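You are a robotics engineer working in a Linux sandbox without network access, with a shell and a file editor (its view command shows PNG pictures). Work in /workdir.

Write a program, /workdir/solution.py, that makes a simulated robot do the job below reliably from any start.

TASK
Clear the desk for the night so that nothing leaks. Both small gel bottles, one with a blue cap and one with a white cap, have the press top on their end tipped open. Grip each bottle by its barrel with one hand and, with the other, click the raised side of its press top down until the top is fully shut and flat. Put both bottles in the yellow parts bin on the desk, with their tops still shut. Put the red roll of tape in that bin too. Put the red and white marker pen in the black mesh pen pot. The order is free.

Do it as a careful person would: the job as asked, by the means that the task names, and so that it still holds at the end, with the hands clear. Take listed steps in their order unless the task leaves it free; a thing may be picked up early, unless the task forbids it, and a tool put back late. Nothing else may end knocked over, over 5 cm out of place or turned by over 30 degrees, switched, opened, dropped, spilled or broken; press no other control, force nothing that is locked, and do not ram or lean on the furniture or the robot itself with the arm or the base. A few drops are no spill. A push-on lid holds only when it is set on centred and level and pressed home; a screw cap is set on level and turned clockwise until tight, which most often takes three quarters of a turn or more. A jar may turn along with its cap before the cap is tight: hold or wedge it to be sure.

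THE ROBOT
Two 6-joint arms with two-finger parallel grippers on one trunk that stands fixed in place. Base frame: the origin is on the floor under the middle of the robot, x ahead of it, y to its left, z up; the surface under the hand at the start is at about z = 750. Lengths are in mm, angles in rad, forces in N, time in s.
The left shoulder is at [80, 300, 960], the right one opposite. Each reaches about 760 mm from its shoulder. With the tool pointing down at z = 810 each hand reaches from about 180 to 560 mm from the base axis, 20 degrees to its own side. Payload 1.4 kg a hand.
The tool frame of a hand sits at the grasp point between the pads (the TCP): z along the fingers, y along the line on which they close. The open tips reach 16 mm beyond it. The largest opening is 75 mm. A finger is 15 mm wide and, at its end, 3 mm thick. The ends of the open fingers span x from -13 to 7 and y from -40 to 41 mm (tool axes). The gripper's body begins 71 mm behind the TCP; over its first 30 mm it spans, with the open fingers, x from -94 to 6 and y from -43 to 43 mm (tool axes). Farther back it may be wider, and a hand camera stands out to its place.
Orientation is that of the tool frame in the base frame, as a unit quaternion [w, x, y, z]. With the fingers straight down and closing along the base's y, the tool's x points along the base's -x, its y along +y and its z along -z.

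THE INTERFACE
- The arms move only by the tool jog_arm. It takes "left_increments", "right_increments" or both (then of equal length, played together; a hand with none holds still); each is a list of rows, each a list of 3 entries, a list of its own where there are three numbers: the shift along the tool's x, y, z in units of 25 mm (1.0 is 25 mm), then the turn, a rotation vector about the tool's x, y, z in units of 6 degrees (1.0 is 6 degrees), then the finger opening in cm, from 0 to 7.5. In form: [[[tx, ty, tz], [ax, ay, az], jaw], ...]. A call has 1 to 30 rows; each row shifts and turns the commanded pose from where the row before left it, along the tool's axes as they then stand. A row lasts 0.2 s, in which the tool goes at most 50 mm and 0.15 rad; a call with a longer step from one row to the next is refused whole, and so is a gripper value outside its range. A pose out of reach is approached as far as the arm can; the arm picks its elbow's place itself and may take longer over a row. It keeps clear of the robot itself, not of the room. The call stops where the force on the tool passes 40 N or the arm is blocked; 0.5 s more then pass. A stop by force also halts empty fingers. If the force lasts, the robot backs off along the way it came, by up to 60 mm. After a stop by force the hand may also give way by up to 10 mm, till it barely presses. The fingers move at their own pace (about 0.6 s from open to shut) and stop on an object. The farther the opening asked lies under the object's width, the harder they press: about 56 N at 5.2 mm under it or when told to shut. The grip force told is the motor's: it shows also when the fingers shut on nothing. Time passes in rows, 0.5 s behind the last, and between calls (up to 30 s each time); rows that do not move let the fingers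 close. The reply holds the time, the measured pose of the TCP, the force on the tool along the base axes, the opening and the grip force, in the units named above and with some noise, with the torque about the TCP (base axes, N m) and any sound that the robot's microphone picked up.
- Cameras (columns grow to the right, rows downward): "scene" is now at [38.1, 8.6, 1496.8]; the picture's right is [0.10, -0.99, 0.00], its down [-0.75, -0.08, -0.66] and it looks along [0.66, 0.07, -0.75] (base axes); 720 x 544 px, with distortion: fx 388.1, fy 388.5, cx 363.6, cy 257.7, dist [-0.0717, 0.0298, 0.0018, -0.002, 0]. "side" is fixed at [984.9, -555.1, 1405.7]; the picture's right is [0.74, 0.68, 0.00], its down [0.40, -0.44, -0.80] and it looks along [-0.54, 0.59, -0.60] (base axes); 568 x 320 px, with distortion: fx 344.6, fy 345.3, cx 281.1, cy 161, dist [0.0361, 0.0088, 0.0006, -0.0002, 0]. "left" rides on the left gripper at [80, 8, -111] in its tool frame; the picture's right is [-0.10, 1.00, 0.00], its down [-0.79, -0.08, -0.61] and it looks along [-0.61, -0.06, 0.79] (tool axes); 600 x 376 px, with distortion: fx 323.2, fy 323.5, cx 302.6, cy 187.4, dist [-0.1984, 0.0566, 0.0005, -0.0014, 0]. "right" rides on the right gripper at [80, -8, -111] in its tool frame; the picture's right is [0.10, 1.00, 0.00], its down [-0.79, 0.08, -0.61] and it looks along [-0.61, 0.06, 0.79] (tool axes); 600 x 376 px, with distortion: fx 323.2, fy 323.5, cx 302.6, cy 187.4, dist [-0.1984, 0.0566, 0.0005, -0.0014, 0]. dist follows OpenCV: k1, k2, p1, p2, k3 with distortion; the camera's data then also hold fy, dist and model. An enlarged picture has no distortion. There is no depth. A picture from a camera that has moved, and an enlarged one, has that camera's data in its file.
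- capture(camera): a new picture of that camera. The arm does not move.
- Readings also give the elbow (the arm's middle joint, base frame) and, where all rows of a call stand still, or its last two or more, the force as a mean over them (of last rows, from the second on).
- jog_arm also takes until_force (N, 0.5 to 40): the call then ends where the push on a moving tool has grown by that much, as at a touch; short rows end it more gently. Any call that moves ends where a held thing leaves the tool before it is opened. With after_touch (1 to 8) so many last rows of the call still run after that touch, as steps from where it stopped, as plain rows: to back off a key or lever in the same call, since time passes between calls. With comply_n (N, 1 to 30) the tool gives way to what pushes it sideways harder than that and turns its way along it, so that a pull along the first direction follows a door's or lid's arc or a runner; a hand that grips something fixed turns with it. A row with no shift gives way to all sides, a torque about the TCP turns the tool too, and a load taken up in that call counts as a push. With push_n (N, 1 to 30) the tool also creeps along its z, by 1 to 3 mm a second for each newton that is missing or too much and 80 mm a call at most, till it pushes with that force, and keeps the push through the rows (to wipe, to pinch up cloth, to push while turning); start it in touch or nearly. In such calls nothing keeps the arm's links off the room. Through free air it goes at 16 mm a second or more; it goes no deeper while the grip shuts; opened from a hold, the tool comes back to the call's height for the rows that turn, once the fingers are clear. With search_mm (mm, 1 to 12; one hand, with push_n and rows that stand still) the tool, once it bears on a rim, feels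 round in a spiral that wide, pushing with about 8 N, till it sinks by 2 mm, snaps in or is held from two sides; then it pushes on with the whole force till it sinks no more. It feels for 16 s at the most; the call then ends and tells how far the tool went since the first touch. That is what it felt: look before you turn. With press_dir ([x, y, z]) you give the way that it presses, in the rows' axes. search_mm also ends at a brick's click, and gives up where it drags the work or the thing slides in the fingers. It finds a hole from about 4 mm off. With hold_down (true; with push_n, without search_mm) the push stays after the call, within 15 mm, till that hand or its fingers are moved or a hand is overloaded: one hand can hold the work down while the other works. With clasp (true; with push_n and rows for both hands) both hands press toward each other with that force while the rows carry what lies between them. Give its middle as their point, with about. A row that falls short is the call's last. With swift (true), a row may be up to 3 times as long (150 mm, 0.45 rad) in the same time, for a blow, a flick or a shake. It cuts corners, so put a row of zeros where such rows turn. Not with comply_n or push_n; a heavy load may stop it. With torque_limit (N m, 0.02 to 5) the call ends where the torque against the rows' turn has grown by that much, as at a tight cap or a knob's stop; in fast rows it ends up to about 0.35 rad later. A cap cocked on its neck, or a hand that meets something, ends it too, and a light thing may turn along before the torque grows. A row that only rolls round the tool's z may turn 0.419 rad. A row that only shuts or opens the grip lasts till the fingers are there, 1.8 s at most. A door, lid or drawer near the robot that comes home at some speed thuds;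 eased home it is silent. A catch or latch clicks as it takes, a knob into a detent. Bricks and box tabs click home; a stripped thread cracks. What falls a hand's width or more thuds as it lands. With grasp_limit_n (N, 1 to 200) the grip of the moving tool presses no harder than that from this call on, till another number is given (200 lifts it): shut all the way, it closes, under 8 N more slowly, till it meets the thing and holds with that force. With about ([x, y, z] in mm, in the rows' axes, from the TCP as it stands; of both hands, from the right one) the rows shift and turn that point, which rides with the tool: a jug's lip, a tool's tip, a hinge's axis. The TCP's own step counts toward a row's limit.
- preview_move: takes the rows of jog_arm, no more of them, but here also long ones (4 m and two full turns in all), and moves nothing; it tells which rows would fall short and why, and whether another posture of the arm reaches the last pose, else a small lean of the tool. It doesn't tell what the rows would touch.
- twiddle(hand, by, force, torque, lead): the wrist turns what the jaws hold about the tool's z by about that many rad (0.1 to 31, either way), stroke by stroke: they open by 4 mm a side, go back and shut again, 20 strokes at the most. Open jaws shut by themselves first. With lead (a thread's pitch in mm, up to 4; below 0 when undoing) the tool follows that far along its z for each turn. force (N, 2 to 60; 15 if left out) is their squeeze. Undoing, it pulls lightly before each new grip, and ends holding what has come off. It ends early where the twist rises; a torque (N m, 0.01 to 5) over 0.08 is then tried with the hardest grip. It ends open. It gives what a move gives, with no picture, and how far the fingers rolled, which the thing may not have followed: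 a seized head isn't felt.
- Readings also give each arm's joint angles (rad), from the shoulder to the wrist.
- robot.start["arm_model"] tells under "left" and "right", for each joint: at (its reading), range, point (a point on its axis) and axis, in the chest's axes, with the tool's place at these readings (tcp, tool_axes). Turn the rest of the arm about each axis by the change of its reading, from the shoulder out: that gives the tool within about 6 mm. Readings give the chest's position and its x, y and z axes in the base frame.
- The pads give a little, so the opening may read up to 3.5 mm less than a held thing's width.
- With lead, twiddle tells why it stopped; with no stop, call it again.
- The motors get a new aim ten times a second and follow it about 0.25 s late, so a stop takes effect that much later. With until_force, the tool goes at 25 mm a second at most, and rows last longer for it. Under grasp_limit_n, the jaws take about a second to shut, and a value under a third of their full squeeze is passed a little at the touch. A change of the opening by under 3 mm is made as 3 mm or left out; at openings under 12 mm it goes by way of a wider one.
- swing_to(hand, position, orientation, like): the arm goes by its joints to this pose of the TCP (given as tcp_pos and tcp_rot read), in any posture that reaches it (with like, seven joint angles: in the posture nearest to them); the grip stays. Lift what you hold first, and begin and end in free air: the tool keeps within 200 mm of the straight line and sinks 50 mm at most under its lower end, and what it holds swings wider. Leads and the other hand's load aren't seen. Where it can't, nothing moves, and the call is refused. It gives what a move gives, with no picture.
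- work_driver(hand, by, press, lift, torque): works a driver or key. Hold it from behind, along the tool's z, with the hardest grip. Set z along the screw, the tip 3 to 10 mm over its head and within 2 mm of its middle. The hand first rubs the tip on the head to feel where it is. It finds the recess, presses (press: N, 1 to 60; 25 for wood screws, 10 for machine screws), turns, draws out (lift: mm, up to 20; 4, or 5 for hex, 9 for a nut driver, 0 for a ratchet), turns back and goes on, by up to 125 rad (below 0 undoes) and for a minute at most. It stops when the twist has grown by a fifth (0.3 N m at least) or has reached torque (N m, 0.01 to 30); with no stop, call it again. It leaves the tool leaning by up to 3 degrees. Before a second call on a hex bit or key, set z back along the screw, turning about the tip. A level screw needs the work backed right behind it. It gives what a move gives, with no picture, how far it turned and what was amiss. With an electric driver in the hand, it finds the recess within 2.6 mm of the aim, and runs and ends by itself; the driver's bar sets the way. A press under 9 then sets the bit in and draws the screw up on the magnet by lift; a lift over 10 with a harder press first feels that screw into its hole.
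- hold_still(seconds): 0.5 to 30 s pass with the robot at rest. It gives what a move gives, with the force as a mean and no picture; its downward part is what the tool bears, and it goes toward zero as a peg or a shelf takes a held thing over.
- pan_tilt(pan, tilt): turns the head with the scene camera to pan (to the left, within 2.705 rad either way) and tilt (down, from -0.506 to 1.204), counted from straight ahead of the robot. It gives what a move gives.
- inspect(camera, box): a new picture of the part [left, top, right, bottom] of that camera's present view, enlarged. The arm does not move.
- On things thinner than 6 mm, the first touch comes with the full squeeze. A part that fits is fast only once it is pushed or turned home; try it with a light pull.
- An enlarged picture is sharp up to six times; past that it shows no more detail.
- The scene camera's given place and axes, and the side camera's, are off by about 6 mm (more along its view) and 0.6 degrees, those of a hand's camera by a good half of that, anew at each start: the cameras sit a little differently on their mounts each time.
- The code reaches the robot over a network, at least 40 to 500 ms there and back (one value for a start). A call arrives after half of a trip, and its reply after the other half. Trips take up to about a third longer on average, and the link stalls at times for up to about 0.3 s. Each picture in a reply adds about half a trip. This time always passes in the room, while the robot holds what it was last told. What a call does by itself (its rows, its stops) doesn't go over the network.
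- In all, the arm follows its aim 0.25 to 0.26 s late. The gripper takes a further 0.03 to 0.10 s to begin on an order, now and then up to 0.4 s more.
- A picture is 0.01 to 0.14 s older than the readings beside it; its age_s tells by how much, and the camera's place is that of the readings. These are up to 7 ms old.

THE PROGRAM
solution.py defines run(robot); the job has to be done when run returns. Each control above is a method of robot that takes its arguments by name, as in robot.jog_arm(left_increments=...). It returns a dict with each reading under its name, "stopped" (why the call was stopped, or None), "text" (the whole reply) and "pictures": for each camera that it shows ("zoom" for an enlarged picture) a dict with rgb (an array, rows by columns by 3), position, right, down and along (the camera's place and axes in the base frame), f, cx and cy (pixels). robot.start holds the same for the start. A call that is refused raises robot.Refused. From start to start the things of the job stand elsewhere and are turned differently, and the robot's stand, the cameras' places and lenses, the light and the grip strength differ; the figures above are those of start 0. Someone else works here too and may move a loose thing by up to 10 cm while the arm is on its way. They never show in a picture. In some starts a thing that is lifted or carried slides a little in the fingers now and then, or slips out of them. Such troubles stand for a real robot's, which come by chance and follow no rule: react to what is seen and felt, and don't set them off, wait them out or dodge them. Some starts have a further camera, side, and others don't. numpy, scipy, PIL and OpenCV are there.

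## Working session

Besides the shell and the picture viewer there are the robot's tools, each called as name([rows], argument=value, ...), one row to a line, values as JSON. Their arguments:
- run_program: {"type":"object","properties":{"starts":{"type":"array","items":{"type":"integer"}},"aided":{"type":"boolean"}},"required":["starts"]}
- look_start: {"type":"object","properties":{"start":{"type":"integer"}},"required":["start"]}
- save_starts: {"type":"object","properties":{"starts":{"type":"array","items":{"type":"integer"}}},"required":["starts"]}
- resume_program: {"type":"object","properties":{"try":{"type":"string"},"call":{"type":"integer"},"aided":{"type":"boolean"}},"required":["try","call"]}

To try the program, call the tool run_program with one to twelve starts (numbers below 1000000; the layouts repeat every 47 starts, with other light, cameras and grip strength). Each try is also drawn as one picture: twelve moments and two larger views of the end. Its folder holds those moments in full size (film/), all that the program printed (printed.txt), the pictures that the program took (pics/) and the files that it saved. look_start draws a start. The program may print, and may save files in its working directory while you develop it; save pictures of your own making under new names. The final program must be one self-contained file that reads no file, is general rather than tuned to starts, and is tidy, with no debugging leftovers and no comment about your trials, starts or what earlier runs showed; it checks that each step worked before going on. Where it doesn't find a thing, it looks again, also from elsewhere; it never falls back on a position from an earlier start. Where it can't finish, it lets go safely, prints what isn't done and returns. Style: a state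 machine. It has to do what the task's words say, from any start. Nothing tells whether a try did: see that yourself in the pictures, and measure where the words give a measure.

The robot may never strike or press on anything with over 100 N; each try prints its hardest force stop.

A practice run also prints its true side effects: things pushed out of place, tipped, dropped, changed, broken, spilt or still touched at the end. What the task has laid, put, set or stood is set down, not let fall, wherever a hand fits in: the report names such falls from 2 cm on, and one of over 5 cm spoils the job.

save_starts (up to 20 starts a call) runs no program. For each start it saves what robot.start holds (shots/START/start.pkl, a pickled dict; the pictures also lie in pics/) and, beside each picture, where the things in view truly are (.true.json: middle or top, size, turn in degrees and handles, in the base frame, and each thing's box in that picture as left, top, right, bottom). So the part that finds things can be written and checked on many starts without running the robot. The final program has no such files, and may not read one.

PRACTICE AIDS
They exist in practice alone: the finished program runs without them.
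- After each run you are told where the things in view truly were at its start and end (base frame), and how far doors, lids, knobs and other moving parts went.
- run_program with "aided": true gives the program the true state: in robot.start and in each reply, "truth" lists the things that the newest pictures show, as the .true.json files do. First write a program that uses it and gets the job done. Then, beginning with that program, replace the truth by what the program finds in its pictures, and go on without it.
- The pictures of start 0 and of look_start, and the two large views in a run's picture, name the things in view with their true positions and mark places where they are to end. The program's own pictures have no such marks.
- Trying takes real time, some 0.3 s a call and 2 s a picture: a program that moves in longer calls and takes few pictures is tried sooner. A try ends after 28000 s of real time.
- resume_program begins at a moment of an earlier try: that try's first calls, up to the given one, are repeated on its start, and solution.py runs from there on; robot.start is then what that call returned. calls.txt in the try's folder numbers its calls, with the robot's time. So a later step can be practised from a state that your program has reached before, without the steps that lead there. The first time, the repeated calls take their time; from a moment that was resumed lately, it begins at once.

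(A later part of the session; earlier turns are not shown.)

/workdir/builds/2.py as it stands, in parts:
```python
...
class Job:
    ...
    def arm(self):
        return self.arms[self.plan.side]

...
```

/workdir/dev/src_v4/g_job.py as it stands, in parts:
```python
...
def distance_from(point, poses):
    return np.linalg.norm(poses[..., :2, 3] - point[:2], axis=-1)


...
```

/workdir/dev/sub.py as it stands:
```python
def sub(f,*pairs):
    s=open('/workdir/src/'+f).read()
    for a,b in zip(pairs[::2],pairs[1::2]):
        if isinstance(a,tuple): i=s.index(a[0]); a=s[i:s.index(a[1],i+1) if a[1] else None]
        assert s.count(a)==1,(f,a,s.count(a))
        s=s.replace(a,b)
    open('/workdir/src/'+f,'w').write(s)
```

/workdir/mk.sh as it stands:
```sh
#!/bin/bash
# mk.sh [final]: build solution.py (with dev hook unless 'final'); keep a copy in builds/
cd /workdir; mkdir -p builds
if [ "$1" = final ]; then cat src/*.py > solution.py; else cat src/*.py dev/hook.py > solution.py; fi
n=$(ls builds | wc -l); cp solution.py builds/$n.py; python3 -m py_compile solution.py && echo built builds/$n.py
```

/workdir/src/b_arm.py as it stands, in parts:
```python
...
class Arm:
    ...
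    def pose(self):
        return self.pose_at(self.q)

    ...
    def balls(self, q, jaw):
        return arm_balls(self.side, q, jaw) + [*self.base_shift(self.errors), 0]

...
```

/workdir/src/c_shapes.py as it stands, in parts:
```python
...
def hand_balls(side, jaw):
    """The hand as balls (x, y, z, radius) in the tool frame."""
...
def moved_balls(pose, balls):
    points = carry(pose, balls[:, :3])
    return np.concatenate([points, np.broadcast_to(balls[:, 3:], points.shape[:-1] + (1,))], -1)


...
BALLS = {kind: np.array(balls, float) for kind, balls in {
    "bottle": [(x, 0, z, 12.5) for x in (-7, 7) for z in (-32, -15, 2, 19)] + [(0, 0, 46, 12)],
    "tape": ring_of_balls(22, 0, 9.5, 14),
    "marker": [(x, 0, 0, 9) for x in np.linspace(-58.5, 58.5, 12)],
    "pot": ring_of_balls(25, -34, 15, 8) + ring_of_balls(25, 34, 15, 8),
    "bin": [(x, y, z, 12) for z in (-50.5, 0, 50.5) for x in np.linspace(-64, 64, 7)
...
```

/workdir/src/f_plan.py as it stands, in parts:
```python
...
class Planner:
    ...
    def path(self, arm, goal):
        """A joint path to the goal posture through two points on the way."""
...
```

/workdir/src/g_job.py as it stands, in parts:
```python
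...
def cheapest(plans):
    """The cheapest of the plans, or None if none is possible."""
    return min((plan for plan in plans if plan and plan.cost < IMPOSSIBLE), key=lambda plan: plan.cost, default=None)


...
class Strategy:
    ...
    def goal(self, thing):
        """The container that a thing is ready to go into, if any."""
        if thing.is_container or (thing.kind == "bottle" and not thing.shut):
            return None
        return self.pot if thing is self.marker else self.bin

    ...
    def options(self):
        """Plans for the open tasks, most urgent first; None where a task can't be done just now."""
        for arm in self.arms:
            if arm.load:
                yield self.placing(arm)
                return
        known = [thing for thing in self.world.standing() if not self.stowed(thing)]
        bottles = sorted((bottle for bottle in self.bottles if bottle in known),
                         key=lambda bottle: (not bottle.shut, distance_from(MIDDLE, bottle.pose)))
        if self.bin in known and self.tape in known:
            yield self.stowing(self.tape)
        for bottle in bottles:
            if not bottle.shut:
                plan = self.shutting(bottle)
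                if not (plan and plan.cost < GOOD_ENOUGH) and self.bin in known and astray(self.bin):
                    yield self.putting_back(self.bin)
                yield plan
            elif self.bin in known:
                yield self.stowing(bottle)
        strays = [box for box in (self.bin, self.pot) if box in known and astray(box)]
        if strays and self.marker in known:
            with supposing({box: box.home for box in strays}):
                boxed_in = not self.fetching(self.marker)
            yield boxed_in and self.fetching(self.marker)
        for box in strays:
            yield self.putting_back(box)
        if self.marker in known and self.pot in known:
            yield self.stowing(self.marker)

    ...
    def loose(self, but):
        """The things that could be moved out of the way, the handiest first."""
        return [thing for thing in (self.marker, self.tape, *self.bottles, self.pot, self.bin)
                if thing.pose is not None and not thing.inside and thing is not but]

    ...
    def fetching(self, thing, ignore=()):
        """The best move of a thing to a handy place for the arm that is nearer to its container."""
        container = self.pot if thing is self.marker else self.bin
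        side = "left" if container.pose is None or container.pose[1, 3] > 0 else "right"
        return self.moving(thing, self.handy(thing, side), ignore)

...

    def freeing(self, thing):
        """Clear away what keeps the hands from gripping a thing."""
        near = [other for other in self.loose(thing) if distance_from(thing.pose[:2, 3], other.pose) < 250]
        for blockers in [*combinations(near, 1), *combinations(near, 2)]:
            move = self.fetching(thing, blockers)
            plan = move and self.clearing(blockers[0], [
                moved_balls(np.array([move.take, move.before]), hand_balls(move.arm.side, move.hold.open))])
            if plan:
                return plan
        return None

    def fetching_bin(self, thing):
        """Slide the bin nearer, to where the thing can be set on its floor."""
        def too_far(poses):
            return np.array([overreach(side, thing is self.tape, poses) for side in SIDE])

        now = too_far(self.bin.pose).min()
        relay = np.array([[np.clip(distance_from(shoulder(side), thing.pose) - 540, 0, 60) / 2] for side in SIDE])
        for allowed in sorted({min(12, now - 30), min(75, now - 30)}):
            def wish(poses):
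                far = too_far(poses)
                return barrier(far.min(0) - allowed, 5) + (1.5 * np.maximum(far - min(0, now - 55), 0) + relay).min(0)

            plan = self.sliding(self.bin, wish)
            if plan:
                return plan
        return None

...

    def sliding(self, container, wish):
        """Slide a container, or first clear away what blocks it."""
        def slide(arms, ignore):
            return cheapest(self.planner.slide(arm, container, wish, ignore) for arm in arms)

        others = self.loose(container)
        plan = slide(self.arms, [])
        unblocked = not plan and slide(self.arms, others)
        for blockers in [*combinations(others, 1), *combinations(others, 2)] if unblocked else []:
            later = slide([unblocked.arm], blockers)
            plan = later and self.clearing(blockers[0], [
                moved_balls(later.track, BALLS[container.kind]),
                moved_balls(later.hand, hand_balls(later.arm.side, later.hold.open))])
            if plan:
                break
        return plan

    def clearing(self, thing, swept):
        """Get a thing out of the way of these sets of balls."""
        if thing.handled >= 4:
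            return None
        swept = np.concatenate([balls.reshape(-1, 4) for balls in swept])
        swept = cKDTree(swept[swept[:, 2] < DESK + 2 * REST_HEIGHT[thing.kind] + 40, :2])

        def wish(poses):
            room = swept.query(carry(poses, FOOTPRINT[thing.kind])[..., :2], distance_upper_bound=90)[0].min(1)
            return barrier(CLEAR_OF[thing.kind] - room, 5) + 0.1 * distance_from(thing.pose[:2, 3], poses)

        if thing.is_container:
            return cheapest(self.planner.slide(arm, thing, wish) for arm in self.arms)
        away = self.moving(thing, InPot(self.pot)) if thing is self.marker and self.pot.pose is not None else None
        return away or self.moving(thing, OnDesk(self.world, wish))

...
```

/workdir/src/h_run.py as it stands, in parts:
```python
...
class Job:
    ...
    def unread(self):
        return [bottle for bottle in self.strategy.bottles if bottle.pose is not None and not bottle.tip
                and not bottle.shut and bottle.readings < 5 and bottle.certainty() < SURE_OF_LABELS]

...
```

```bash
cd /workdir; cat src/e_world.py; cat dev/dry.py; cat dev/fake.py
```

```text
# -------------------------------------------------------------- world model

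ARM_SLOTS = {"left": slice(0, 15), "right": slice(15, 30)}
SCENE_SLOT = slice(30, 36)
ERRORS = SCENE_SLOT.stop
ARM_DOUBT = np.array([0.014, 0.016, 0.022, 0.04, 0.04, 0.055, 1.5, 1.5, 2.0])
ARM_DRIFT = np.array([0.0007, 0.001, 0.0015, 0.002, 0.002, 0.003, 0.3, 0.3, 0.4])
MOUNT_DOUBT = np.array([2.5, 2.5, 4.0, 0.008, 0.006, 0.006])
MODEL_DOUBT = {"bottle": 0.6, "tape": 0.6, "marker": 0.7, "pot": 1.2, "bin": 2.0}
WIDTH = {"bottle": 23.0, "tape": 62.0, "marker": 60.0, "pot": 80.0, "bin": 160.0}
SWEEP_STEP = {"bottle": 3.0, "tape": 4.0, "marker": 4.0, "pot": 3.5, "bin": 8.0}
EDGE_ROOM = {"bottle": 12.0, "tape": 20.0, "marker": 35.0, "pot": 25.0, "bin": 40.0}
SURPRISE = 25.0
CLEARLY = 0.6
YAWS = np.radians(np.arange(0, 360, 10))
WORK_AREA = np.array([650.0, 0.0, DESK]), 490.0


def resting(kind, yaw, place, tip=0, ground=DESK):
    """Pose(s) at rest; a bottle lies on its back where tip is -1, and on its front where it is 1."""
    height = ground + np.where(tip, LYING_HEIGHT, REST_HEIGHT[kind])
    return frame(place * np.array([1, 1, 0]) + np.multiply.outer(height, UP),
                 spin("z", yaw) @ spin("x", np.multiply(tip, np.pi / 2)))


def tip_of(kind, pose):
    return int(np.sign(pose[2, 1])) if kind == "bottle" and pose[2, 2] < 0.7 else 0


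class Thing:
    """One of the things that the task names."""

    def __init__(self, name, slot):
        self.name, self.kind, self.slot = name, name.split()[-1], slot
        self.pose = self.home = self.inside = self.hold = self.grip = None
        self.held = self.seen = self.missed = self.doubted = self.touched = self.shut = False
        self.votes = np.zeros(len(YAWS))
        self.missed_at, self.failed_at, self.read_from = [], [], []
        self.handled = self.readings = self.searches = self.false_alarms = 0

    @property
    def tip(self):
        return tip_of(self.kind, self.pose)

    @property
    def is_container(self):
        return self.kind in MOUTHS

    @property
    def is_round(self):
        """Whether its outline stays the same when it is turned on the desk."""
        return self.kind not in ("marker", "bin") and not self.tip

    def parts_at(self, pose):
        """The parts by whose outlines it is known; a lying bottle also shows one of its labels."""
        upper = {-1: ["front label"], 0: [], 1: ["back label"]}[tip_of(self.kind, pose)]
        return [(LABELS[colour][0], colour) for colour in upper] + OUTLINES[self.name]

    def postures(self):
        """The ways in which it may rest; a bottle that was found before may have fallen over since."""
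        postures = [resting(self.kind, YAWS if self.kind in ("marker", "bin") else np.zeros(1), 0)]
        if self.kind == "bottle" and self.home is not None:
            postures += [resting(self.kind, YAWS, 0, tip) for tip in (-1, 1)]
        return np.concatenate(postures)

    def misses(self, pose):
        """How often a hand has found nothing at about this pose."""
        return sum(np.linalg.norm(pose[:3, 3] - place) < 20 for place in self.missed_at)

    def vote(self, votes):
        """Add evidence on how a bottle is turned, and turn its pose to where most of it points."""
        self.votes = self.votes + votes
        best = self.votes.argmax()
        self.votes = np.roll(self.votes, -best)
        self.pose = self.pose @ frame(rotation=spin("z", YAWS[best]))

    def certainty(self, apart=1.0):
        """By how much a bottle's turn leads all turns that differ from it by over that angle."""
        return self.votes[0] - self.votes[np.abs(wrap(YAWS)) > apart].max()


class World:
    """Where the things are and how far off the arms' and cameras' readings are, in one Kalman filter."""

    def __init__(self, robot):
        self.errors = np.zeros(ERRORS)
        self.arms = {side: Arm(robot, side, self.errors[slot]) for side, slot in ARM_SLOTS.items()}
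        self.arms["left"].other, self.arms["right"].other = self.arms["right"], self.arms["left"]
        self.things = {name: Thing(name, slice(ERRORS + 3 * i, ERRORS + 3 * i + 3)) for i, name in enumerate(OUTLINES)}
        doubt = [ARM_DOUBT, MOUNT_DOUBT] * 2 + [2 * MOUNT_DOUBT, np.ones(3 * len(OUTLINES))]
        self.covariance = np.diag(np.concatenate(doubt) ** 2)
        self.clutter = np.full(MAP_CELLS, ROOMY + 60)
        self.inland = np.zeros(MAP_CELLS)

    def standing(self):
        return [thing for thing in self.things.values() if thing.pose is not None and not thing.held]

    def on_desk(self):
        return [thing for thing in self.standing() if not thing.inside]

    def put(self, thing, pose, doubt, turn_doubt):
        """Give a thing a new pose, taking along what lies in it, and trust it by so much less."""
        for other in self.things.values():
            if other.inside is thing and other.pose is not None and thing.pose is not None:
                self.put(other, pose @ inverse(thing.pose) @ other.pose, doubt, turn_doubt)
        thing.pose = pose
        self.covariance[thing.slot, thing.slot] += np.diag([doubt, doubt, turn_doubt]) ** 2

    def set_down(self, thing, pose, container):
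        """Note that a thing was let go at this pose."""
        thing.held, thing.inside = False, container
        if not (container and container.kind == "pot"):
            ground = CONTAINER_FLOOR if container else DESK
            pose = resting(thing.kind, yaw_of(pose), pose[:3, 3], tip_of(thing.kind, pose), ground)
        self.put(thing, pose, 8.0 if container else 3.0, 0.05)

    @staticmethod
    def lose(thing):
        thing.pose = thing.inside = None
        thing.held, thing.searches = False, 0

    def doubt_arm(self, arm, doubt):
        slot = ARM_SLOTS[arm.side]
        self.covariance[slot, slot][:9, :9] += np.diag(doubt ** 2)

    # ---- the desk

    def settle(self, view):
        """Note where the things belong. The desk surely spans the ground between them; the rest is clutter or wood."""
        if not self.standing():
            return
        for thing in self.standing():
            thing.home = thing.pose
        feet = np.vstack([moved_balls(thing.pose, BALLS[thing.kind]) for thing in self.standing()])
        spanned = np.zeros(MAP_CELLS, np.uint8)
        cv2.fillConvexPoly(spanned, cv2.convexHull(np.stack(map_cells(feet)[::-1], 1).astype(np.int32)), 1)
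        self.inland = map_distance(spanned) - map_distance(1 - spanned)
        rest = view.without([carry(thing.pose, 1.15 * corners_of(thing.kind)) for thing in self.standing()])
        pixels = view.project(map_points())
        odd = (rest.shows(pixels) & (view.sample(view.colours["wood"], pixels) < 0.3)).astype(np.uint8)
        self.clutter = map_distance(1 - cv2.morphologyEx(odd, cv2.MORPH_OPEN, np.ones((3, 3))))

    def off_desk(self, kind, poses):
        return barrier(EDGE_ROOM[kind] - self.inland[map_cells(poses[..., :3, 3])], 5)

    # ---- cameras

    def camera_pose(self, view, errors):
        if view.camera == "scene":
            return view.read @ nudged(np.eye(4), errors[SCENE_SLOT])
        arm, errors = self.arms[view.camera], errors[ARM_SLOTS[view.camera]]
        true, read = tool_pose(arm.side, np.array([view.joints + errors[:6], view.joints]))
        return shifted(true, arm.base_shift(errors)) @ inverse(read) @ view.read @ nudged(np.eye(4), errors[9:])

    def prepare(self, view):
        """Place the view's camera as well as is known, and find how it depends on the errors."""
        view.pose = self.camera_pose(view, self.errors)
        view.slopes = np.zeros((6, len(self.covariance)))
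        for i in range(ERRORS)[ARM_SLOTS.get(view.camera, SCENE_SLOT)]:
            nearby = self.camera_pose(view, self.errors + 1e-5 * np.eye(ERRORS)[i])
            view.slopes[:, i] = twist_between(view.pose, nearby) / 1e-5

    def view(self, picture, camera):
        """Make a view of a new picture, with the robot and its loads masked."""
        view = View(picture, camera, self.arms[camera].read if camera in self.arms else None)
        self.prepare(view)
        for side, arm in self.arms.items():
            grow = 2.0 if side == camera else 9.0
            for sign in (1, -1):
                for profile in zip(FINGER_PROFILE, FINGER_PROFILE[1:]):
                    view.cover(carry(arm.pose, finger(sign, arm.width, profile, grow)))
            view.cover(carry(arm.pose, block((4, -94), (-70, 70), (-48, -100))))
            if side != camera:
                for *centre, radius in arm.balls(arm.q, arm.width):
                    view.cover(centre + discs((radius + grow, 0), count=10) @ view.pose[:3, :3].T)
            if arm.load:
                view.cover(carry(arm.pose @ arm.load.grip, corners_of(arm.load.kind)))
        return view

    def hand_view(self, arm):
        """The lens of a hand's camera at the place where the hand is now."""
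        view = copy.copy(arm.lens)
        view.joints, view.read = arm.read, tool_pose(arm.side, arm.read) @ arm.mount
        view.pose = self.camera_pose(view, self.errors)
        return view

    def apparent(self, view, point, slot=None):
        """How the pose at which something at a point shows depends on the filter's state."""
        shift, turn = view.slopes[:3], view.slopes[3:]
        slopes = -np.vstack([shift + np.cross(turn.T, point - view.pose[:3, 3]).T, turn])
        if slot:
            slopes[[0, 1, 5], slot] = np.eye(3)
        return slopes

    def hidden(self, thing, points, ways):
        """Whether other things stand in the way, looking from each of a thing's points."""
        rays = points[:, None] + ways[:, None] * np.arange(6, 190, 5)[:, None]
        balls = np.c_[rays.reshape(-1, 3), np.zeros(rays[..., 0].size)]
        hidden = np.zeros(len(points), bool)
        for other in self.standing():
            if other is not thing:
                hidden |= distance_to(PRISMS[other.kind], other.pose, balls).reshape(len(points), -1).min(1) < 2
        return hidden

    def in_sight(self, view, thing):
        """A test of which of a thing's points are hidden neither by the robot nor by other things."""
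        return lambda points, pixels: (view.shows(pixels) & (view.depth(points) > 40)
                                       & ~self.hidden(thing, points, unit(view.pose[:3, 3] - points)))

    # ---- measuring

    def measure(self, view, thing, expected, start, covariance):
        """Fit a thing's outline; the fit also gets its slopes and the doubt in the model."""
        slopes = self.apparent(view, expected[:3, 3], thing.slot)
        ray = expected[:3, 3] - view.pose[:3, 3]
        doubt = np.diag(np.repeat([MODEL_DOUBT[thing.kind], 0.025], 3) ** 2)
        doubt[:3, :3] += (0.015 + 2.5 / WIDTH[thing.kind] / view.scale(expected[:3, 3])) ** 2 * np.outer(ray, ray)
        leeway = slopes @ covariance @ slopes.T + 2 * doubt
        fit = Fit(view, thing.parts_at(expected), expected, start, leeway, self.in_sight(view, thing),
                  SWEEP_STEP[thing.kind] + 2)
        if fit.quality > 0:
            if thing.kind != "bin":
                axis = expected[:3, 0 if thing.kind == "marker" else 2]
                doubt[3:, 3:] += 100 * np.outer(axis, axis)
            fit.slopes, fit.noise = slopes, fit.noise + doubt
        return fit

    def measure_fingers(self, view):
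        """Fit the outline of a hand's own fingertips, which tells how its camera is mounted."""
        arm = self.arms[view.camera]
        pose = arm.pose_at(view.joints + arm.offsets)
        slopes = self.apparent(view, pose[:3, 3])
        slopes[:, ARM_SLOTS[arm.side]][:, :9] = 0
        doubt = np.diag(np.repeat([0.6, 0.03], 3) ** 2)
        bare = copy.copy(view)
        bare.open = np.ones_like(view.open)
        parts = [(finger(sign, arm.width, ends), "dark") for sign in (1, -1) for ends in zip(FINGER_ENDS, FINGER_ENDS[1:])]
        fit = Fit(bare, parts, pose, pose, slopes @ self.covariance @ slopes.T + doubt / 4,
                  lambda points, pixels: carry(inverse(pose), points)[:, 2] > FINGER_ENDS[-1][0] + 4, 6.0)
        if fit.quality > 0:
            fit.slopes, fit.noise = slopes, fit.noise + doubt
        return fit

    def weigh(self, fits):
        """The correction that the fits ask for and the covariance after it, leaving out those that disagree."""
        fits = dict(fits)
        while fits:
            slopes = np.vstack([fit.slopes for fit in fits.values()])
            twists = np.concatenate([fit.twist for fit in fits.values()])
            weight = np.linalg.inv(slopes @ self.covariance @ slopes.T + block_diag(*[fit.noise for fit in fits.values()]))
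            pull = weight @ twists
            blocks = [slice(i, i + 6) for i in range(0, len(pull), 6)]
            surprise = [pull[i] @ np.linalg.solve(weight[i, i], pull[i]) for i in blocks]
            if max(surprise) < SURPRISE:
                spread = self.covariance @ slopes.T
                return fits, spread @ pull, self.covariance - spread @ weight @ spread.T
            del fits[list(fits)[int(np.argmax(surprise))]]
        return fits, np.zeros(len(self.covariance)), self.covariance

    def correct(self, view, correction, covariance):
        self.errors += correction[:ERRORS]
        self.covariance = (covariance + covariance.T) / 2
        for thing in self.standing():
            x, y, yaw = correction[thing.slot]
            thing.pose = nudged(thing.pose, np.array([x, y, 0, 0, 0, 0 if thing.is_round else yaw]))
        self.prepare(view)

    def observe(self, view, fingers=False):
        """Update all that a view shows; each thing is marked as seen, missed or neither."""
        if view.camera in self.arms:
            self.doubt_arm(self.arms[view.camera], ARM_DRIFT)
        self.prepare(view)
        own = {"fingers": self.measure_fingers(view)} if fingers else {}
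        correction, fits = np.zeros(len(self.covariance)), {}
        for first in (True, False):
            for thing in self.standing():
                slopes = self.apparent(view, thing.pose[:3, 3], thing.slot)
                start = nudged(thing.pose, slopes @ correction)
                doubt = np.sqrt(np.trace(slopes[:2] @ self.covariance @ slopes[:2].T))
                if first and doubt > 3:
                    found = sweep(view, thing.parts_at, [shifted(start, -start[:3, 3] * [1, 1, 0])], start[:3, 3],
                                  min(2.5 * doubt, 90), SWEEP_STEP[thing.kind])
                    start = found[0][1] if found else start
                if first or thing not in used:
                    fits[thing] = self.measure(view, thing, thing.pose, start, self.covariance)
            used, correction, covariance = self.weigh({key: fit for key, fit in {**own, **fits}.items() if fit.matches})
        self.correct(view, correction, covariance)
        for thing in self.things.values():
            thing.seen = thing in used
            thing.missed = thing in fits and not thing.seen and fits[thing].telling
            if thing.seen and thing.kind == "bottle" and not thing.tip:
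                thing.vote(self.read_labels(view, thing, thing.pose))
        return fits, used

    def read_labels(self, view, bottle, pose):
        return label_votes(view, pose @ frame(rotation=spin("z", YAWS)), self.in_sight(view, bottle))

    def find(self, view, thing, centre, radius):
        """Search a view for a thing whose place is in doubt; tells whether it is there."""
        covariance = self.covariance.copy()
        covariance[thing.slot, thing.slot] += np.diag([8.0, 8.0, 0.2]) ** 2
        best, best_merit = None, 0.0
        self.prepare(view)
        view = view.without([carry(other.pose, points) for other in self.standing() for points, _ in
                             other.parts_at(other.pose) if other is not thing and not other.is_container])
        for score, pose in sweep(view, thing.parts_at, thing.postures(), centre, radius, SWEEP_STEP[thing.kind])[:6]:
            if thing.misses(pose) > 1 and thing.searches < 2 and not thing.is_container:
                continue
            fit = self.measure(view, thing, pose, pose, covariance)
            if fit.quality > CLEARLY and fit.share > 0.5:
                merit = score + fit.quality
                if thing.kind == "bottle":
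                    merit += 2 * self.read_labels(view, thing, fit.pose).max()
                if merit > best_merit:
                    best, best_merit = (pose, fit), merit
        if best is None:
            return False
        self.put(thing, best[0], 30.0, 0.3)
        self.correct(view, *self.weigh({thing: best[1]})[1:])
        thing.votes, thing.readings = np.zeros(len(YAWS)), 0
        container = self.things["bin"]
        if not thing.is_container and container.pose is not None and (
                np.abs((inverse(container.pose) @ thing.pose)[:2, 3]) < MOUTHS["bin"].max(0)[:2]).all():
            self.set_down(thing, thing.pose, container)
        return True

    @staticmethod
    def glimpse(view, thing, container):
        """Whether a patch of the thing's colour shows in the mouth of a container."""
        outside = view.without([carry(container.pose, MOUTHS[container.kind])])
        pixels = ((view.open - outside.open) * view.colours[OUTLINES[thing.name][0][1]] > 0.6).sum()
        return pixels > 80 * view.scale(container.pose[:3, 3]) ** 2
# strategy dry run: plans are taken as done. V=1: trace the planner's calls
exec(open('/workdir/dev/fake.py').read())
if os.environ.get('V'):
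    for name in ('move','slide','station'):
        def wr(f,name=name):
            def g(s,arm,thing,*a,**k):
                t=time.time(); p=f(s,arm,thing,*a,**k); ign=k.get('ignore',a[1] if name=='slide' and len(a)>1 else ())
                print('     %s %s %s %s ign %s: %.0f  %.1fs'%(name,arm.side,thing.name,type(a[1]).__name__ if name=='move' else '',[x.name[:2] for x in ign],p.cost,time.time()-t),flush=True); return p
            return g
        setattr(Planner,name,wr(getattr(Planner,name)))
for n in map(int,sys.argv[1:]):
    w,P=setup(n); S=Strategy(w,P); t0=time.time(); log=[]; dead=0
    while S.left_to_do() and len(log)<25:
        p=S.next_plan()
        if not p:
            log.append('DEAD'); dead+=1; S.most_fall=min(S.most_fall+12,38)
            if dead>2: break
            continue
        t=p.thing; tag=t.name[:2]+p.arm.side[0].upper()
        if isinstance(p,Station): t.shut=True; log.append('%s!%.0f'%(tag,p.cost))
        elif isinstance(p,Slide): t.handled+=1; log.append('%s~%.0f(%.0f)'%(tag,p.cost,displacement(t.home,p.track[-1])[0])); w.put(t,p.track[-1],1,.1)
        else: t.handled+=1; w.set_down(t,p.rest,p.spot.container); log.append('%s%s%.0f'%(tag,('>' if t.inside else '.')+'a'*(p.hold is ACROSS),p.cost))
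        if os.environ.get('V'): print(log[-1],t.pose[:2,3],flush=True)
    print(n,' '.join(log),S.left_to_do() or '','%.0fs'%(time.time()-t0),flush=True)
exec(open('/workdir/dev/lib.py').read())
from common import truth,start
class R: pass
PARKQ={s:joints_for(s,frame([380,400*SIDE[s],1060],pointing(rad(15)*SIDE[s],rad(35)))) for s in SIDE}
def true_pose(t,kind): return frame(t['centre'][:2]+[DESK+REST_HEIGHT[kind]],spin('z',rad(t['yaw'])))
def setup(n):
    r=R(); r.start=start(n); w=World(r); tr=truth(n)
    for k,t in w.things.items(): t.pose=true_pose(tr[TRUE[k]],t.kind); t.home=t.pose
    w.settle(w.view(r.start['pictures']['scene'],'scene'))
    for s,a in w.arms.items(): a.read=PARKQ[s]
    return w,Planner(w)
def reachable(side):
    def wish(pose):
        d=shoulder(side)[:2]-pose[:,:2,3]; D=np.linalg.norm(d,axis=1); psi=np.arccos(np.clip((-pose[:,:2,1]*d).sum(1)/D,-1,1))
        return 1.5*np.maximum(D-np.interp(psi,[.5,1.05,1.5],[660,620,585]),0)
    return wish
```

```bash
cd /workdir; ./mk.sh; cat src/b_arm.py; ls shots/43/pics
```

```text
built builds/6.py

# --------------------------------------------------------------- arm motion

WIDEST_JAW = 75.0
TRAIL = np.array([0.003, 0.013, 0.004, 0.004, 0.0045, 0.003])
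DEAD_BAND = 0.0015
STIFFNESS = np.array([80.0, 80.0, 80.0, 10.0, 10.0, 10.0]) * 1000
PRESS_STEP, PRESS_FORCE, MOST_PRESS_FORCE = 2.5, 8.0, 12.0


class Arm:
    """One arm, steered in true joint angles: the readings plus their estimated errors.

    Each joint trails its aim by its friction, so the aim leads by a trail that is learnt for each direction.
    """

    def __init__(self, robot, side, errors):
        self.robot, self.side, self.errors = robot, side, errors
        self.other = self.load = None
        self.jaw, self.clicks = WIDEST_JAW, 0
        self.note(robot.start)
        self.aim = self.first_read = self.read
        self.trail = np.array([TRAIL, -TRAIL])
        self.lens = View(robot.start["pictures"][side], side)
        self.mount = inverse(self.pose) @ self.lens.read

    # ---- where it is

    def note(self, reply):
        self.read = np.delete(np.array(reply[self.side + "_joint angles"], float), 2)
        self.width, self.force = reply[self.side + "_grip_width"], reply[self.side + "_force"]

    def base_shift(self, errors):
        """The shift that goes with the joints' errors, as the tool's place is read about right at the start."""
        true, read = tool_pose(self.side, np.array([self.first_read + errors[:6], self.first_read]))
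        return read[:3, 3] - true[:3, 3] + errors[6:9]

    @property
    def offsets(self):
        return self.errors[:6]

    @property
    def q(self):
        return self.read + self.offsets

    @property
    def pose(self):
        return self.pose_at(self.q)

    def pose_at(self, q):
        return shifted(tool_pose(self.side, q), self.base_shift(self.errors))

    def joints_for(self, pose):
        return joints_for(self.side, shifted(pose, -self.base_shift(self.errors)))

    def balls(self, q, jaw):
        return arm_balls(self.side, q, jaw) + [*self.base_shift(self.errors), 0]

    def room(self, q):
        return joint_room(q - self.offsets)

    def miss(self, goal):
        span = twist_between(self.pose, goal)
        return max(np.linalg.norm(span[:3]), 80 * np.linalg.norm(span[3:]))

    # ---- calls to the robot

    def call(self, control, **arguments):
        """Call the robot and take its readings; returns why the arm fell short, if it did."""
        reply = control(**arguments)
        self.note(reply)
        self.other.note(reply)
        self.clicks += "click" in reply["text"]
        return reply["stopped"] or ("out of reach" if "out of reach" in reply["text"] else None)

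    def swing(self, aim):
        pose = tool_pose(self.side, aim)
        x, y, z, w = Rotation.from_matrix(pose[:3, :3]).as_quat().tolist()
        stop = self.call(self.robot.swing_to, hand=self.side, position=pose[:3, 3].tolist(),
                         orientation=[w, x, y, z], like=np.insert(aim, 2, 0).tolist())
        self.aim = aim
        return stop

    def relax(self):
        """Aim at where the arm is, so that it pushes on nothing and rows start from a known pose."""
        self.aim = np.clip(self.read, *JOINT_STOPS.T)
        with suppress(self.robot.Refused):
            self.swing(self.aim)

    def check(self, stop):
        if stop:
            self.relax()
            raise Trouble(f"the {self.side} arm was stopped: {stop}")

    def rows(self, aims):
        """jog_arm rows through the aims."""
        rows = []
        for last, aim in zip([self.aim, *aims], aims):
            for count in range(1, 200):
                poses = tool_pose(self.side, np.linspace(last, aim, count + 1))
                moves = inverse(poses[:-1]) @ poses[1:]
                shifts, turns = moves[:, :3, 3], Rotation.from_matrix(moves[:, :3, :3]).as_rotvec()
                if np.linalg.norm(shifts, axis=1).max() < 48 and np.linalg.norm(turns, axis=1).max() < 0.145:
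                    break
            rows += [[(shift / 25).tolist(), (np.degrees(turn) / 6).tolist(), self.jaw / 10]
                     for shift, turn in zip(shifts, turns)]
        return rows

    def jog(self, aims):
        rows = self.rows(aims)
        for i in range(0, len(rows), 30):
            self.check(self.call(self.robot.jog_arm, **{self.side + "_increments": rows[i:i + 30]}))
        self.aim = aims[-1]

    def fingers(self, opening, squeeze=200.0):
        """Open or shut the fingers; a call that ends early is repeated."""
        self.jaw = min(opening, WIDEST_JAW)
        rows = {self.side + "_increments": self.rows([self.aim] * 2)}
        for _ in range(3):
            if not self.call(self.robot.jog_arm, grasp_limit_n=squeeze, **rows):
                break

    # ---- moves

    def drag(self, q):
        """The shoulder's friction grows with the reach."""
        reach = np.linalg.norm(tool_pose(self.side, q)[:2, 3] - shoulder(self.side)[:2])
        return np.array([1, 0.5 + reach / 750, 1, 1, 1, 1])

    def lead(self, path):
        """Aims that make the joints follow a path."""
        aims, aim, last = [], self.aim, self.q
        for q in path:
            moving = np.abs(q - last) > DEAD_BAND
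            aim = np.where(moving, q - self.offsets + np.where(q > last, *self.trail) * self.drag(q), aim)
            last = np.where(moving, q, last)
            aims.append(np.clip(aim, *JOINT_STOPS.T))
        return aims

    def step(self, q, free=True):
        """A short, exact move; in free air it also shows how far the joints trail."""
        need, aim = q - self.q, self.lead([q])[0]
        try:
            self.check(self.swing(aim))
        except self.robot.Refused:
            self.jog([aim])
        lag = (self.aim - self.read) / self.drag(q)
        for trail, way in zip(self.trail, (1, -1)):
            trail += 0.5 * free * (way * need > DEAD_BAND) * (way * np.clip(way * lag, -TRAIL, 3 * TRAIL) - trail)

    def follow(self, path):
        """A long move along a joint path."""
        self.jog(self.lead(path))
        self.step(path[-1], free=False)

    def line(self, goals, stride):
        """Joint path of straight moves of the tool through one pose or several."""
        poses = [self.pose]
        for goal in np.reshape(goals, (-1, 4, 4)):
            start = poses[-1]
            span = twist_between(start, goal)
            count = 1 + int(max(np.linalg.norm(span[:3]), 300 * np.linalg.norm(span[3:])) / stride)
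            poses += [nudged(start, span * (i + 1) / count) for i in range(count)]
        return self.joints_for(np.array(poses[1:]))

    def glide(self, goal, within=np.inf, stride=30.0, free=True):
        """Go straight to a pose in steps and close in on it, but only once where the hand may touch something."""
        for q in self.line(goal, stride):
            self.step(q, free)
        for _ in range(3 if free else 1):
            if self.miss(goal) > within:
                self.step(self.joints_for(goal), free)
        return self.miss(goal)

    def bend(self, q):
        """By how much the aim must lead postures for the tool to push down with one newton."""
        here, there = (tool_pose(self.side, q[..., None, :] + step * np.eye(6))[..., 2, 3] for step in (0, 1e-5))
        return (here - there) / 1e-5 / STIFFNESS

    def press(self, goal):
        """Lower the tool onto a pose and push on, harder and harder; tells whether something clicked.

        The height by which the tool stays behind becomes a load on the joints that pushes straight down.
        """
        clicks, level, aside, force = self.clicks, self.pose[2, 3], np.zeros(2), 0.0
        with suppress(self.robot.Refused):
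            while self.clicks == clicks and force < MOST_PRESS_FORCE and self.pose[2, 3] > goal[2, 3] - 10:
                here = self.pose[:3, 3]
                level = min(level, here[2]) - PRESS_STEP - max(here[2] - level, 0) / 4
                aside = np.clip(aside + 0.3 * (goal[:2, 3] - here[:2]), -4, 4)
                q = self.joints_for(frame([*(goal[:2, 3] + aside), here[2] - PRESS_STEP], goal[:3, :3]))
                bend = self.bend(q)
                force = (here[2] - level - PRESS_STEP) / (bend ** 2 @ STIFFNESS)
                need = q - self.q + force * bend
                trail = np.where(need > 0, *self.trail) * self.drag(q) * np.tanh(np.abs(need) / DEAD_BAND)
                if self.swing(np.clip(q - self.offsets + trail + force * bend, *JOINT_STOPS.T)):
                    break
        clicked = self.clicks > clicks
        self.relax()
        return clicked
000_left.json
000_left.png
000_left.true.json
000_right.json
000_right.png
000_right.true.json
000_scene.json
000_scene.png
000_scene.true.json
000_side.json
000_side.png
000_side.true.json
```

View /workdir/shots/43/pics/000_scene.png

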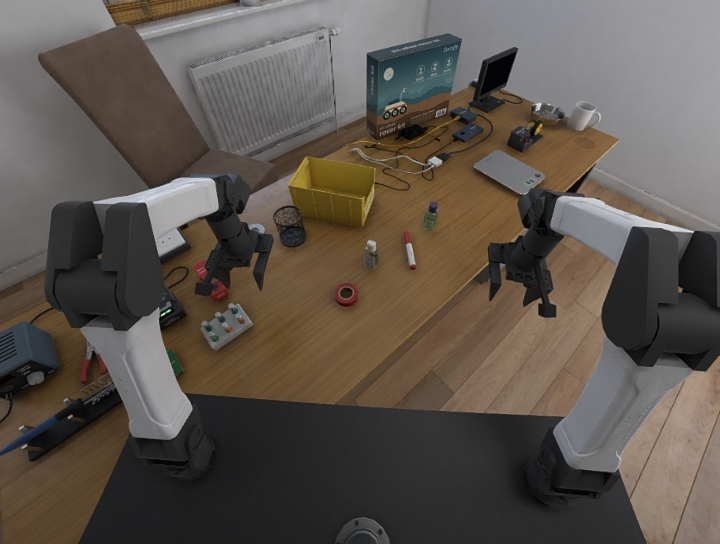

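```bash
cd /workdir; cat > /tmp/e.py <<'EOF'
import sys; sys.path.insert(0,'dev')
from sub import sub
sub('src/g_job.py',
('    def freeing(self, thing):','    def fetching_bin'),
'''    def unblocking(self, others, attempt, waiting):
        """Clear away one or two of the other things, without which attempt(blockers) gives a plan."""
        enough = set()
        for blockers in [*combinations(others, 1), *combinations(others, 2)]:
            later = enough.isdisjoint(blockers) and attempt(blockers)
            plan = later and self.clearing(blockers[0], later, waiting)
            if plan:
                return plan
            enough.update(blockers if later and len(blockers) == 1 else ())
        return None

    def freeing(self, thing):
        """Clear away what keeps the hands from gripping a thing."""
        near = [other for other in self.loose([thing]) if distance_from(thing.pose[:2, 3], other.pose) < 250]
        return self.unblocking(near, lambda blockers: self.fetching(thing, blockers), [thing])

''',
('    def sliding(self, container, wish):','        swept = cKDTree'),
'''    def sliding(self, container, wish, waiting=()):
        """Slide a container, or first clear away what blocks it, but none of the things that wait for this."""
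        def slide(arms, ignore):
            return cheapest(self.planner.slide(arm, container, wish, ignore) for arm in arms)

        waiting = [*waiting, container]
        others = self.loose(waiting)
        plan = slide(self.arms, [])
        unblocked = not plan and slide(self.arms, others)
        return plan or unblocked and self.unblocking(others, lambda blockers: slide([unblocked.arm], blockers), waiting)

    def clearing(self, thing, later, waiting):
        """Get a thing out of the way of a later move or slide."""
        if thing.handled >= 4:
            return None
        hand = hand_balls(later.arm.side, later.hold.open)
        swept = [moved_balls(np.array([later.take, later.before]), hand)]
        if isinstance(later, Slide):
            swept += [moved_balls(later.hand, hand), moved_balls(later.track, BALLS[later.thing.kind])]
        swept = np.concatenate([balls.reshape(-1, 4) for balls in swept])
''',
'            return cheapest(self.planner.slide(arm, thing, wish) for arm in self.arms)\n        away',
'            return self.sliding(thing, wish, waiting)\n        away',
'not thing.inside and thing is not but]','not thing.inside and thing not in but]')
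EOF
cat dev/sub.py; python3 /tmp/e.py; sed -n '/def unblocking/,/def shutting/p' src/g_job.py
```

```text
def sub(f,*pairs):
    s=open('/workdir/src/'+f).read()
    for a,b in zip(pairs[::2],pairs[1::2]):
        if isinstance(a,tuple): i=s.index(a[0]); a=s[i:s.index(a[1],i+1) if a[1] else None]
        assert s.count(a)==1,(f,a,s.count(a))
        s=s.replace(a,b)
    open('/workdir/src/'+f,'w').write(s)Traceback (most recent call last):
  File "/tmp/e.py", line 3, in <module>
    sub('src/g_job.py',
    ~~~^^^^^^^^^^^^^^^^
    ('    def freeing(self, thing):','    def fetching_bin'),
    ^^^^^^^^^^^^^^^^^^^^^^^^^^^^^^^^^^^^^^^^^^^^^^^^^^^^^^^^^
    ...<40 lines>...
    '            return self.sliding(thing, wish, waiting)\n        away',
    ^^^^^^^^^^^^^^^^^^^^^^^^^^^^^^^^^^^^^^^^^^^^^^^^^^^^^^^^^^^^^^^^^^^^^^
    'not thing.inside and thing is not but]','not thing.inside and thing not in but]')
    ^^^^^^^^^^^^^^^^^^^^^^^^^^^^^^^^^^^^^^^^^^^^^^^^^^^^^^^^^^^^^^^^^^^^^^^^^^^^^^^^^^
  File "/workdir/dev/sub.py", line 2, in sub
    s=open('/workdir/src/'+f).read()
      ~~~~^^^^^^^^^^^^^^^^^^^
FileNotFoundError: [Errno 2] No such file or directory: '/workdir/src/src/g_job.py'
```

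```bash
cd /workdir; sed -i "s#'src/g_job.py'#'g_job.py'#" /tmp/e.py; python3 /tmp/e.py; export OMP_NUM_THREADS=1; V=1 timeout 550 python3 dev/dry.py 43 2>&1 | tail -150
```

```text
     slide left bin  ign ['ma', 'ta', 'bl', 'wh', 'po']: 82  2.4s
     slide right bin  ign ['ma', 'ta', 'bl', 'wh', 'po']: 5298  2.7s
     slide left bin  ign ['ma']: 2673  3.8s
     slide left bin  ign ['ta']: 2718  4.2s
     slide left bin  ign ['bl']: 2713  3.9s
     slide left bin  ign ['wh']: 2679  4.3s
     slide left bin  ign ['po']: 81  4.9s
     slide left pot  ign []: 1148  4.3s
     slide right pot  ign []: 5769  2.4s
     slide left pot  ign ['ma', 'ta', 'bl', 'wh']: 60  1.9s
     slide right pot  ign ['ma', 'ta', 'bl', 'wh']: 5768  2.7s
     slide left pot  ign ['ma']: 1145  2.4s
     slide left pot  ign ['ta']: 60  3.9s
     move left tape OnDesk ign []: 46  1.2s
     move right tape OnDesk ign []: 64  1.0s
taL.46 [621.6  81.9]
     move left tape InBin ign []: 1327  1.1s
     move right tape InBin ign []: 6305  0.3s
     move left tape InBin ign []: 2444  1.1s
     move right tape InBin ign []: 6382  0.3s
     move left tape OnDesk ign []: 37  1.1s
     move right tape OnDesk ign []: 5227  0.3s
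     move left tape InBin ign []: 1308  1.1s
     move right tape InBin ign []: 5086  0.3s
     move left tape InBin ign []: 1349  1.2s
     move right tape InBin ign []: 5138  0.3s
     slide left bin  ign []: 3967  4.6s
     slide right bin  ign []: 5328  2.4s
     slide left bin  ign ['ma', 'ta', 'bl', 'wh', 'po']: 110  2.0s
     slide right bin  ign ['ma', 'ta', 'bl', 'wh', 'po']: 5328  2.2s
     slide left bin  ign ['ma']: 2794  2.7s
     slide left bin  ign ['ta']: 2740  4.6s
     slide left bin  ign ['bl']: 3966  2.9s
     slide left bin  ign ['wh']: 3947  4.7s
     slide left bin  ign ['po']: 129  4.4s
     slide left pot  ign []: 54  3.9s
     slide right pot  ign []: 5775  1.2s
poL~54(199) [512.6 121.8]
     move left tape InBin ign []: 1376  1.1s
     move right tape InBin ign []: 6303  0.3s
     move left tape InBin ign []: 1461  1.1s
     move right tape InBin ign []: 6377  0.3s
     move left tape OnDesk ign []: 108  1.4s
     move right tape OnDesk ign []: 5227  0.3s
     move left tape OnDesk ign []: 1264  1.3s
     move right tape OnDesk ign []: 5291  0.3s
     move left tape InBin ign []: 1333  1.3s
     move right tape InBin ign []: 6670  0.3s
     move left tape InBin ign []: 2472  1.2s
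     move right tape InBin ign []: 6747  0.3s
     slide left bin  ign []: 124  4.8s
     slide right bin  ign []: 5328  2.4s
biL~124(165) [670.7 244.7]
     move left tape InBin ign []: 2416  1.7s
     move right tape InBin ign []: 5248  0.4s
     move left tape InBin ign []: 2598  1.6s
     move right tape InBin ign []: 5311  0.4s
     move left tape OnDesk ign []: 1301  2.0s
     move right tape OnDesk ign []: 5227  0.3s
     move left tape OnDesk ign []: 1600  1.5s
     move right tape OnDesk ign []: 5290  0.3s
     move left tape OnDesk ign ['ma']: 1295  1.2s
     move right tape OnDesk ign ['ma']: 5227  0.3s
     move left tape OnDesk ign ['ma']: 1588  1.1s
     move right tape OnDesk ign ['ma']: 5290  0.3s
     move left tape OnDesk ign ['wh']: 1207  1.2s
     move right tape OnDesk ign ['wh']: 5227  0.3s
     move left tape OnDesk ign ['wh']: 1545  0.9s
     move right tape OnDesk ign ['wh']: 5290  0.3s
     move left tape OnDesk ign ['po']: 1233  1.2s
     move right tape OnDesk ign ['po']: 5227  0.3s
     move left tape OnDesk ign ['po']: 1537  1.0s
     move right tape OnDesk ign ['po']: 5290  0.2s
     move left tape OnDesk ign ['bi']: 1246  1.2s
     move right tape OnDesk ign ['bi']: 5227  0.4s
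     move left tape OnDesk ign ['bi']: 1334  1.4s
     move right tape OnDesk ign ['bi']: 5290  0.3s
     move left tape OnDesk ign ['ma', 'wh']: 103  1.1s
     move right tape OnDesk ign ['ma', 'wh']: 5227  0.3s
     move left tape OnDesk ign ['ma', 'wh']: 1542  0.9s
     move right tape OnDesk ign ['ma', 'wh']: 5290  0.3s
     move left marker InPot ign []: 65  0.7s
     move right marker InPot ign []: 1121  0.8s
maL>65 [503.5 130.3]
     move left tape InBin ign []: 2409  1.2s
     move right tape InBin ign []: 5245  0.3s
     move left tape InBin ign []: 2559  1.2s
     move right tape InBin ign []: 5308  0.3s
     move left tape OnDesk ign []: 1294  1.3s
     move right tape OnDesk ign []: 5227  0.2s
     move left tape OnDesk ign []: 1625  1.0s
     move right tape OnDesk ign []: 5290  0.2s
     move left tape OnDesk ign ['wh']: 101  1.2s
     move right tape OnDesk ign ['wh']: 5227  0.3s
     move left tape OnDesk ign ['wh']: 1451  1.0s
     move right tape OnDesk ign ['wh']: 5290  0.3s
     move left white bottle OnDesk ign []: 28  1.0s
     move right white bottle OnDesk ign []: 23  0.8s
whR.23 [552.2 -25.9]
     move left tape InBin ign []: 1257  1.5s
     move right tape InBin ign []: 5244  0.3s
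     move left tape InBin ign []: 2480  1.1s
     move right tape InBin ign []: 5308  0.3s
     move left tape OnDesk ign []: 107  1.2s
     move right tape OnDesk ign []: 5227  0.3s
     move left tape OnDesk ign []: 1490  1.1s
     move right tape OnDesk ign []: 5290  0.3s
     move left tape InBin ign []: 99  1.4s
     move right tape InBin ign []: 1466  1.1s
     move left tape InBin ign []: 2226  1.4s
     move right tape InBin ign []: 2502  1.4s
taL.149 [482.2  34.3]
     move left tape InBin ign []: 95  1.7s
     move right tape InBin ign []: 1450  1.1s
     move left tape InBin ign []: 2213  1.6s
     move right tape InBin ign []: 2460  1.1s
taL>95 [681.5 239.1]
     station left white bottle  ign []: 7739  0.1s
     station right white bottle  ign []: 7294  0.1s
     station left white bottle  ign []: 1511  3.0s
     station right white bottle  ign []: 59  2.7s
     move left white bottle OnDesk ign []: 35  1.1s
     move right white bottle OnDesk ign []: 23  1.1s
whR.82 [529.2 -25.9]
     station left white bottle  ign []: 5207  0.1s
     station right white bottle  ign []: 70  5.0s
whR!70 [529.2 -25.9]
     move left white bottle InBin ign []: 17  1.2s
     move right white bottle InBin ign []: 78  0.7s
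whL>17 [640.4 182.1]
     station left blue bottle  ign []: 8518  0.1s
     station right blue bottle  ign []: 7670  0.1s
     station left blue bottle  ign []: 1492  2.6s
     station right blue bottle  ign []: 63  2.9s
     move left blue bottle OnDesk ign []: 5629  0.3s
     move right blue bottle OnDesk ign []: 25  1.5s
blR.88 [527.4 -34.5]
     station left blue bottle  ign []: 5245  0.1s
     station right blue bottle  ign []: 54  4.6s
blR!54 [527.4 -34.5]
     move left blue bottle InBin ign []: 36  1.4s
     move right blue bottle InBin ign []: 1163  1.2s
blL>36 [708.3 293.8]
     slide left bin  ign []: 91  3.6s
     slide right bin  ign []: 1693  1.2s
biL~91(1) [801.9 145.6]
     slide left pot  ign []: 68  2.2s
     slide right pot  ign []: 5516  2.4s
poL~68(1) [655.7 260.4]
43 taL.32 taL.46 poL~54(199) biL~124(165) maL>65 whR.23 taL.149 taL>95 whR.82 whR!70 whL>17 blR.88 blR!54 blL>36 biL~91(1) poL~68(1)  287s
```

```bash
cd /workdir; cat > /tmp/e.py <<'EOF'
import sys; sys.path.insert(0,'dev')
from sub import sub
sub('e_world.py',
'''    @property
    def is_round(self):''','''    @property
    def to_press(self):
        """Whether it is a bottle whose top is open and has not yet resisted too often."""
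        return self.kind == "bottle" and not self.shut and len(self.failed_at) < MOST_PRESSES

    @property
    def is_round(self):''',
'CLEARLY = 0.6\n','CLEARLY = 0.6\nMOST_PRESSES = 4\n')
sub('g_job.py',
'if thing.is_container or (thing.kind == "bottle" and not thing.shut):','if thing.is_container or thing.to_press:',
'key=lambda bottle: (not bottle.shut, ','key=lambda bottle: (bottle.to_press, ',
'''            if not bottle.shut:
                plan = self.shutting''','''            if bottle.to_press:
                plan = self.shutting''')
sub('h_run.py',
'and not bottle.shut and bottle.readings < 5','and bottle.to_press and bottle.readings < 5')
EOF
python3 /tmp/e.py; ./mk.sh
export OMP_NUM_THREADS=1; (nohup python3 dev/dry.py $(seq 0 42) 44 45 46 > dev/dry3.txt 2>&1 &)
```

```text
built builds/7.py
```

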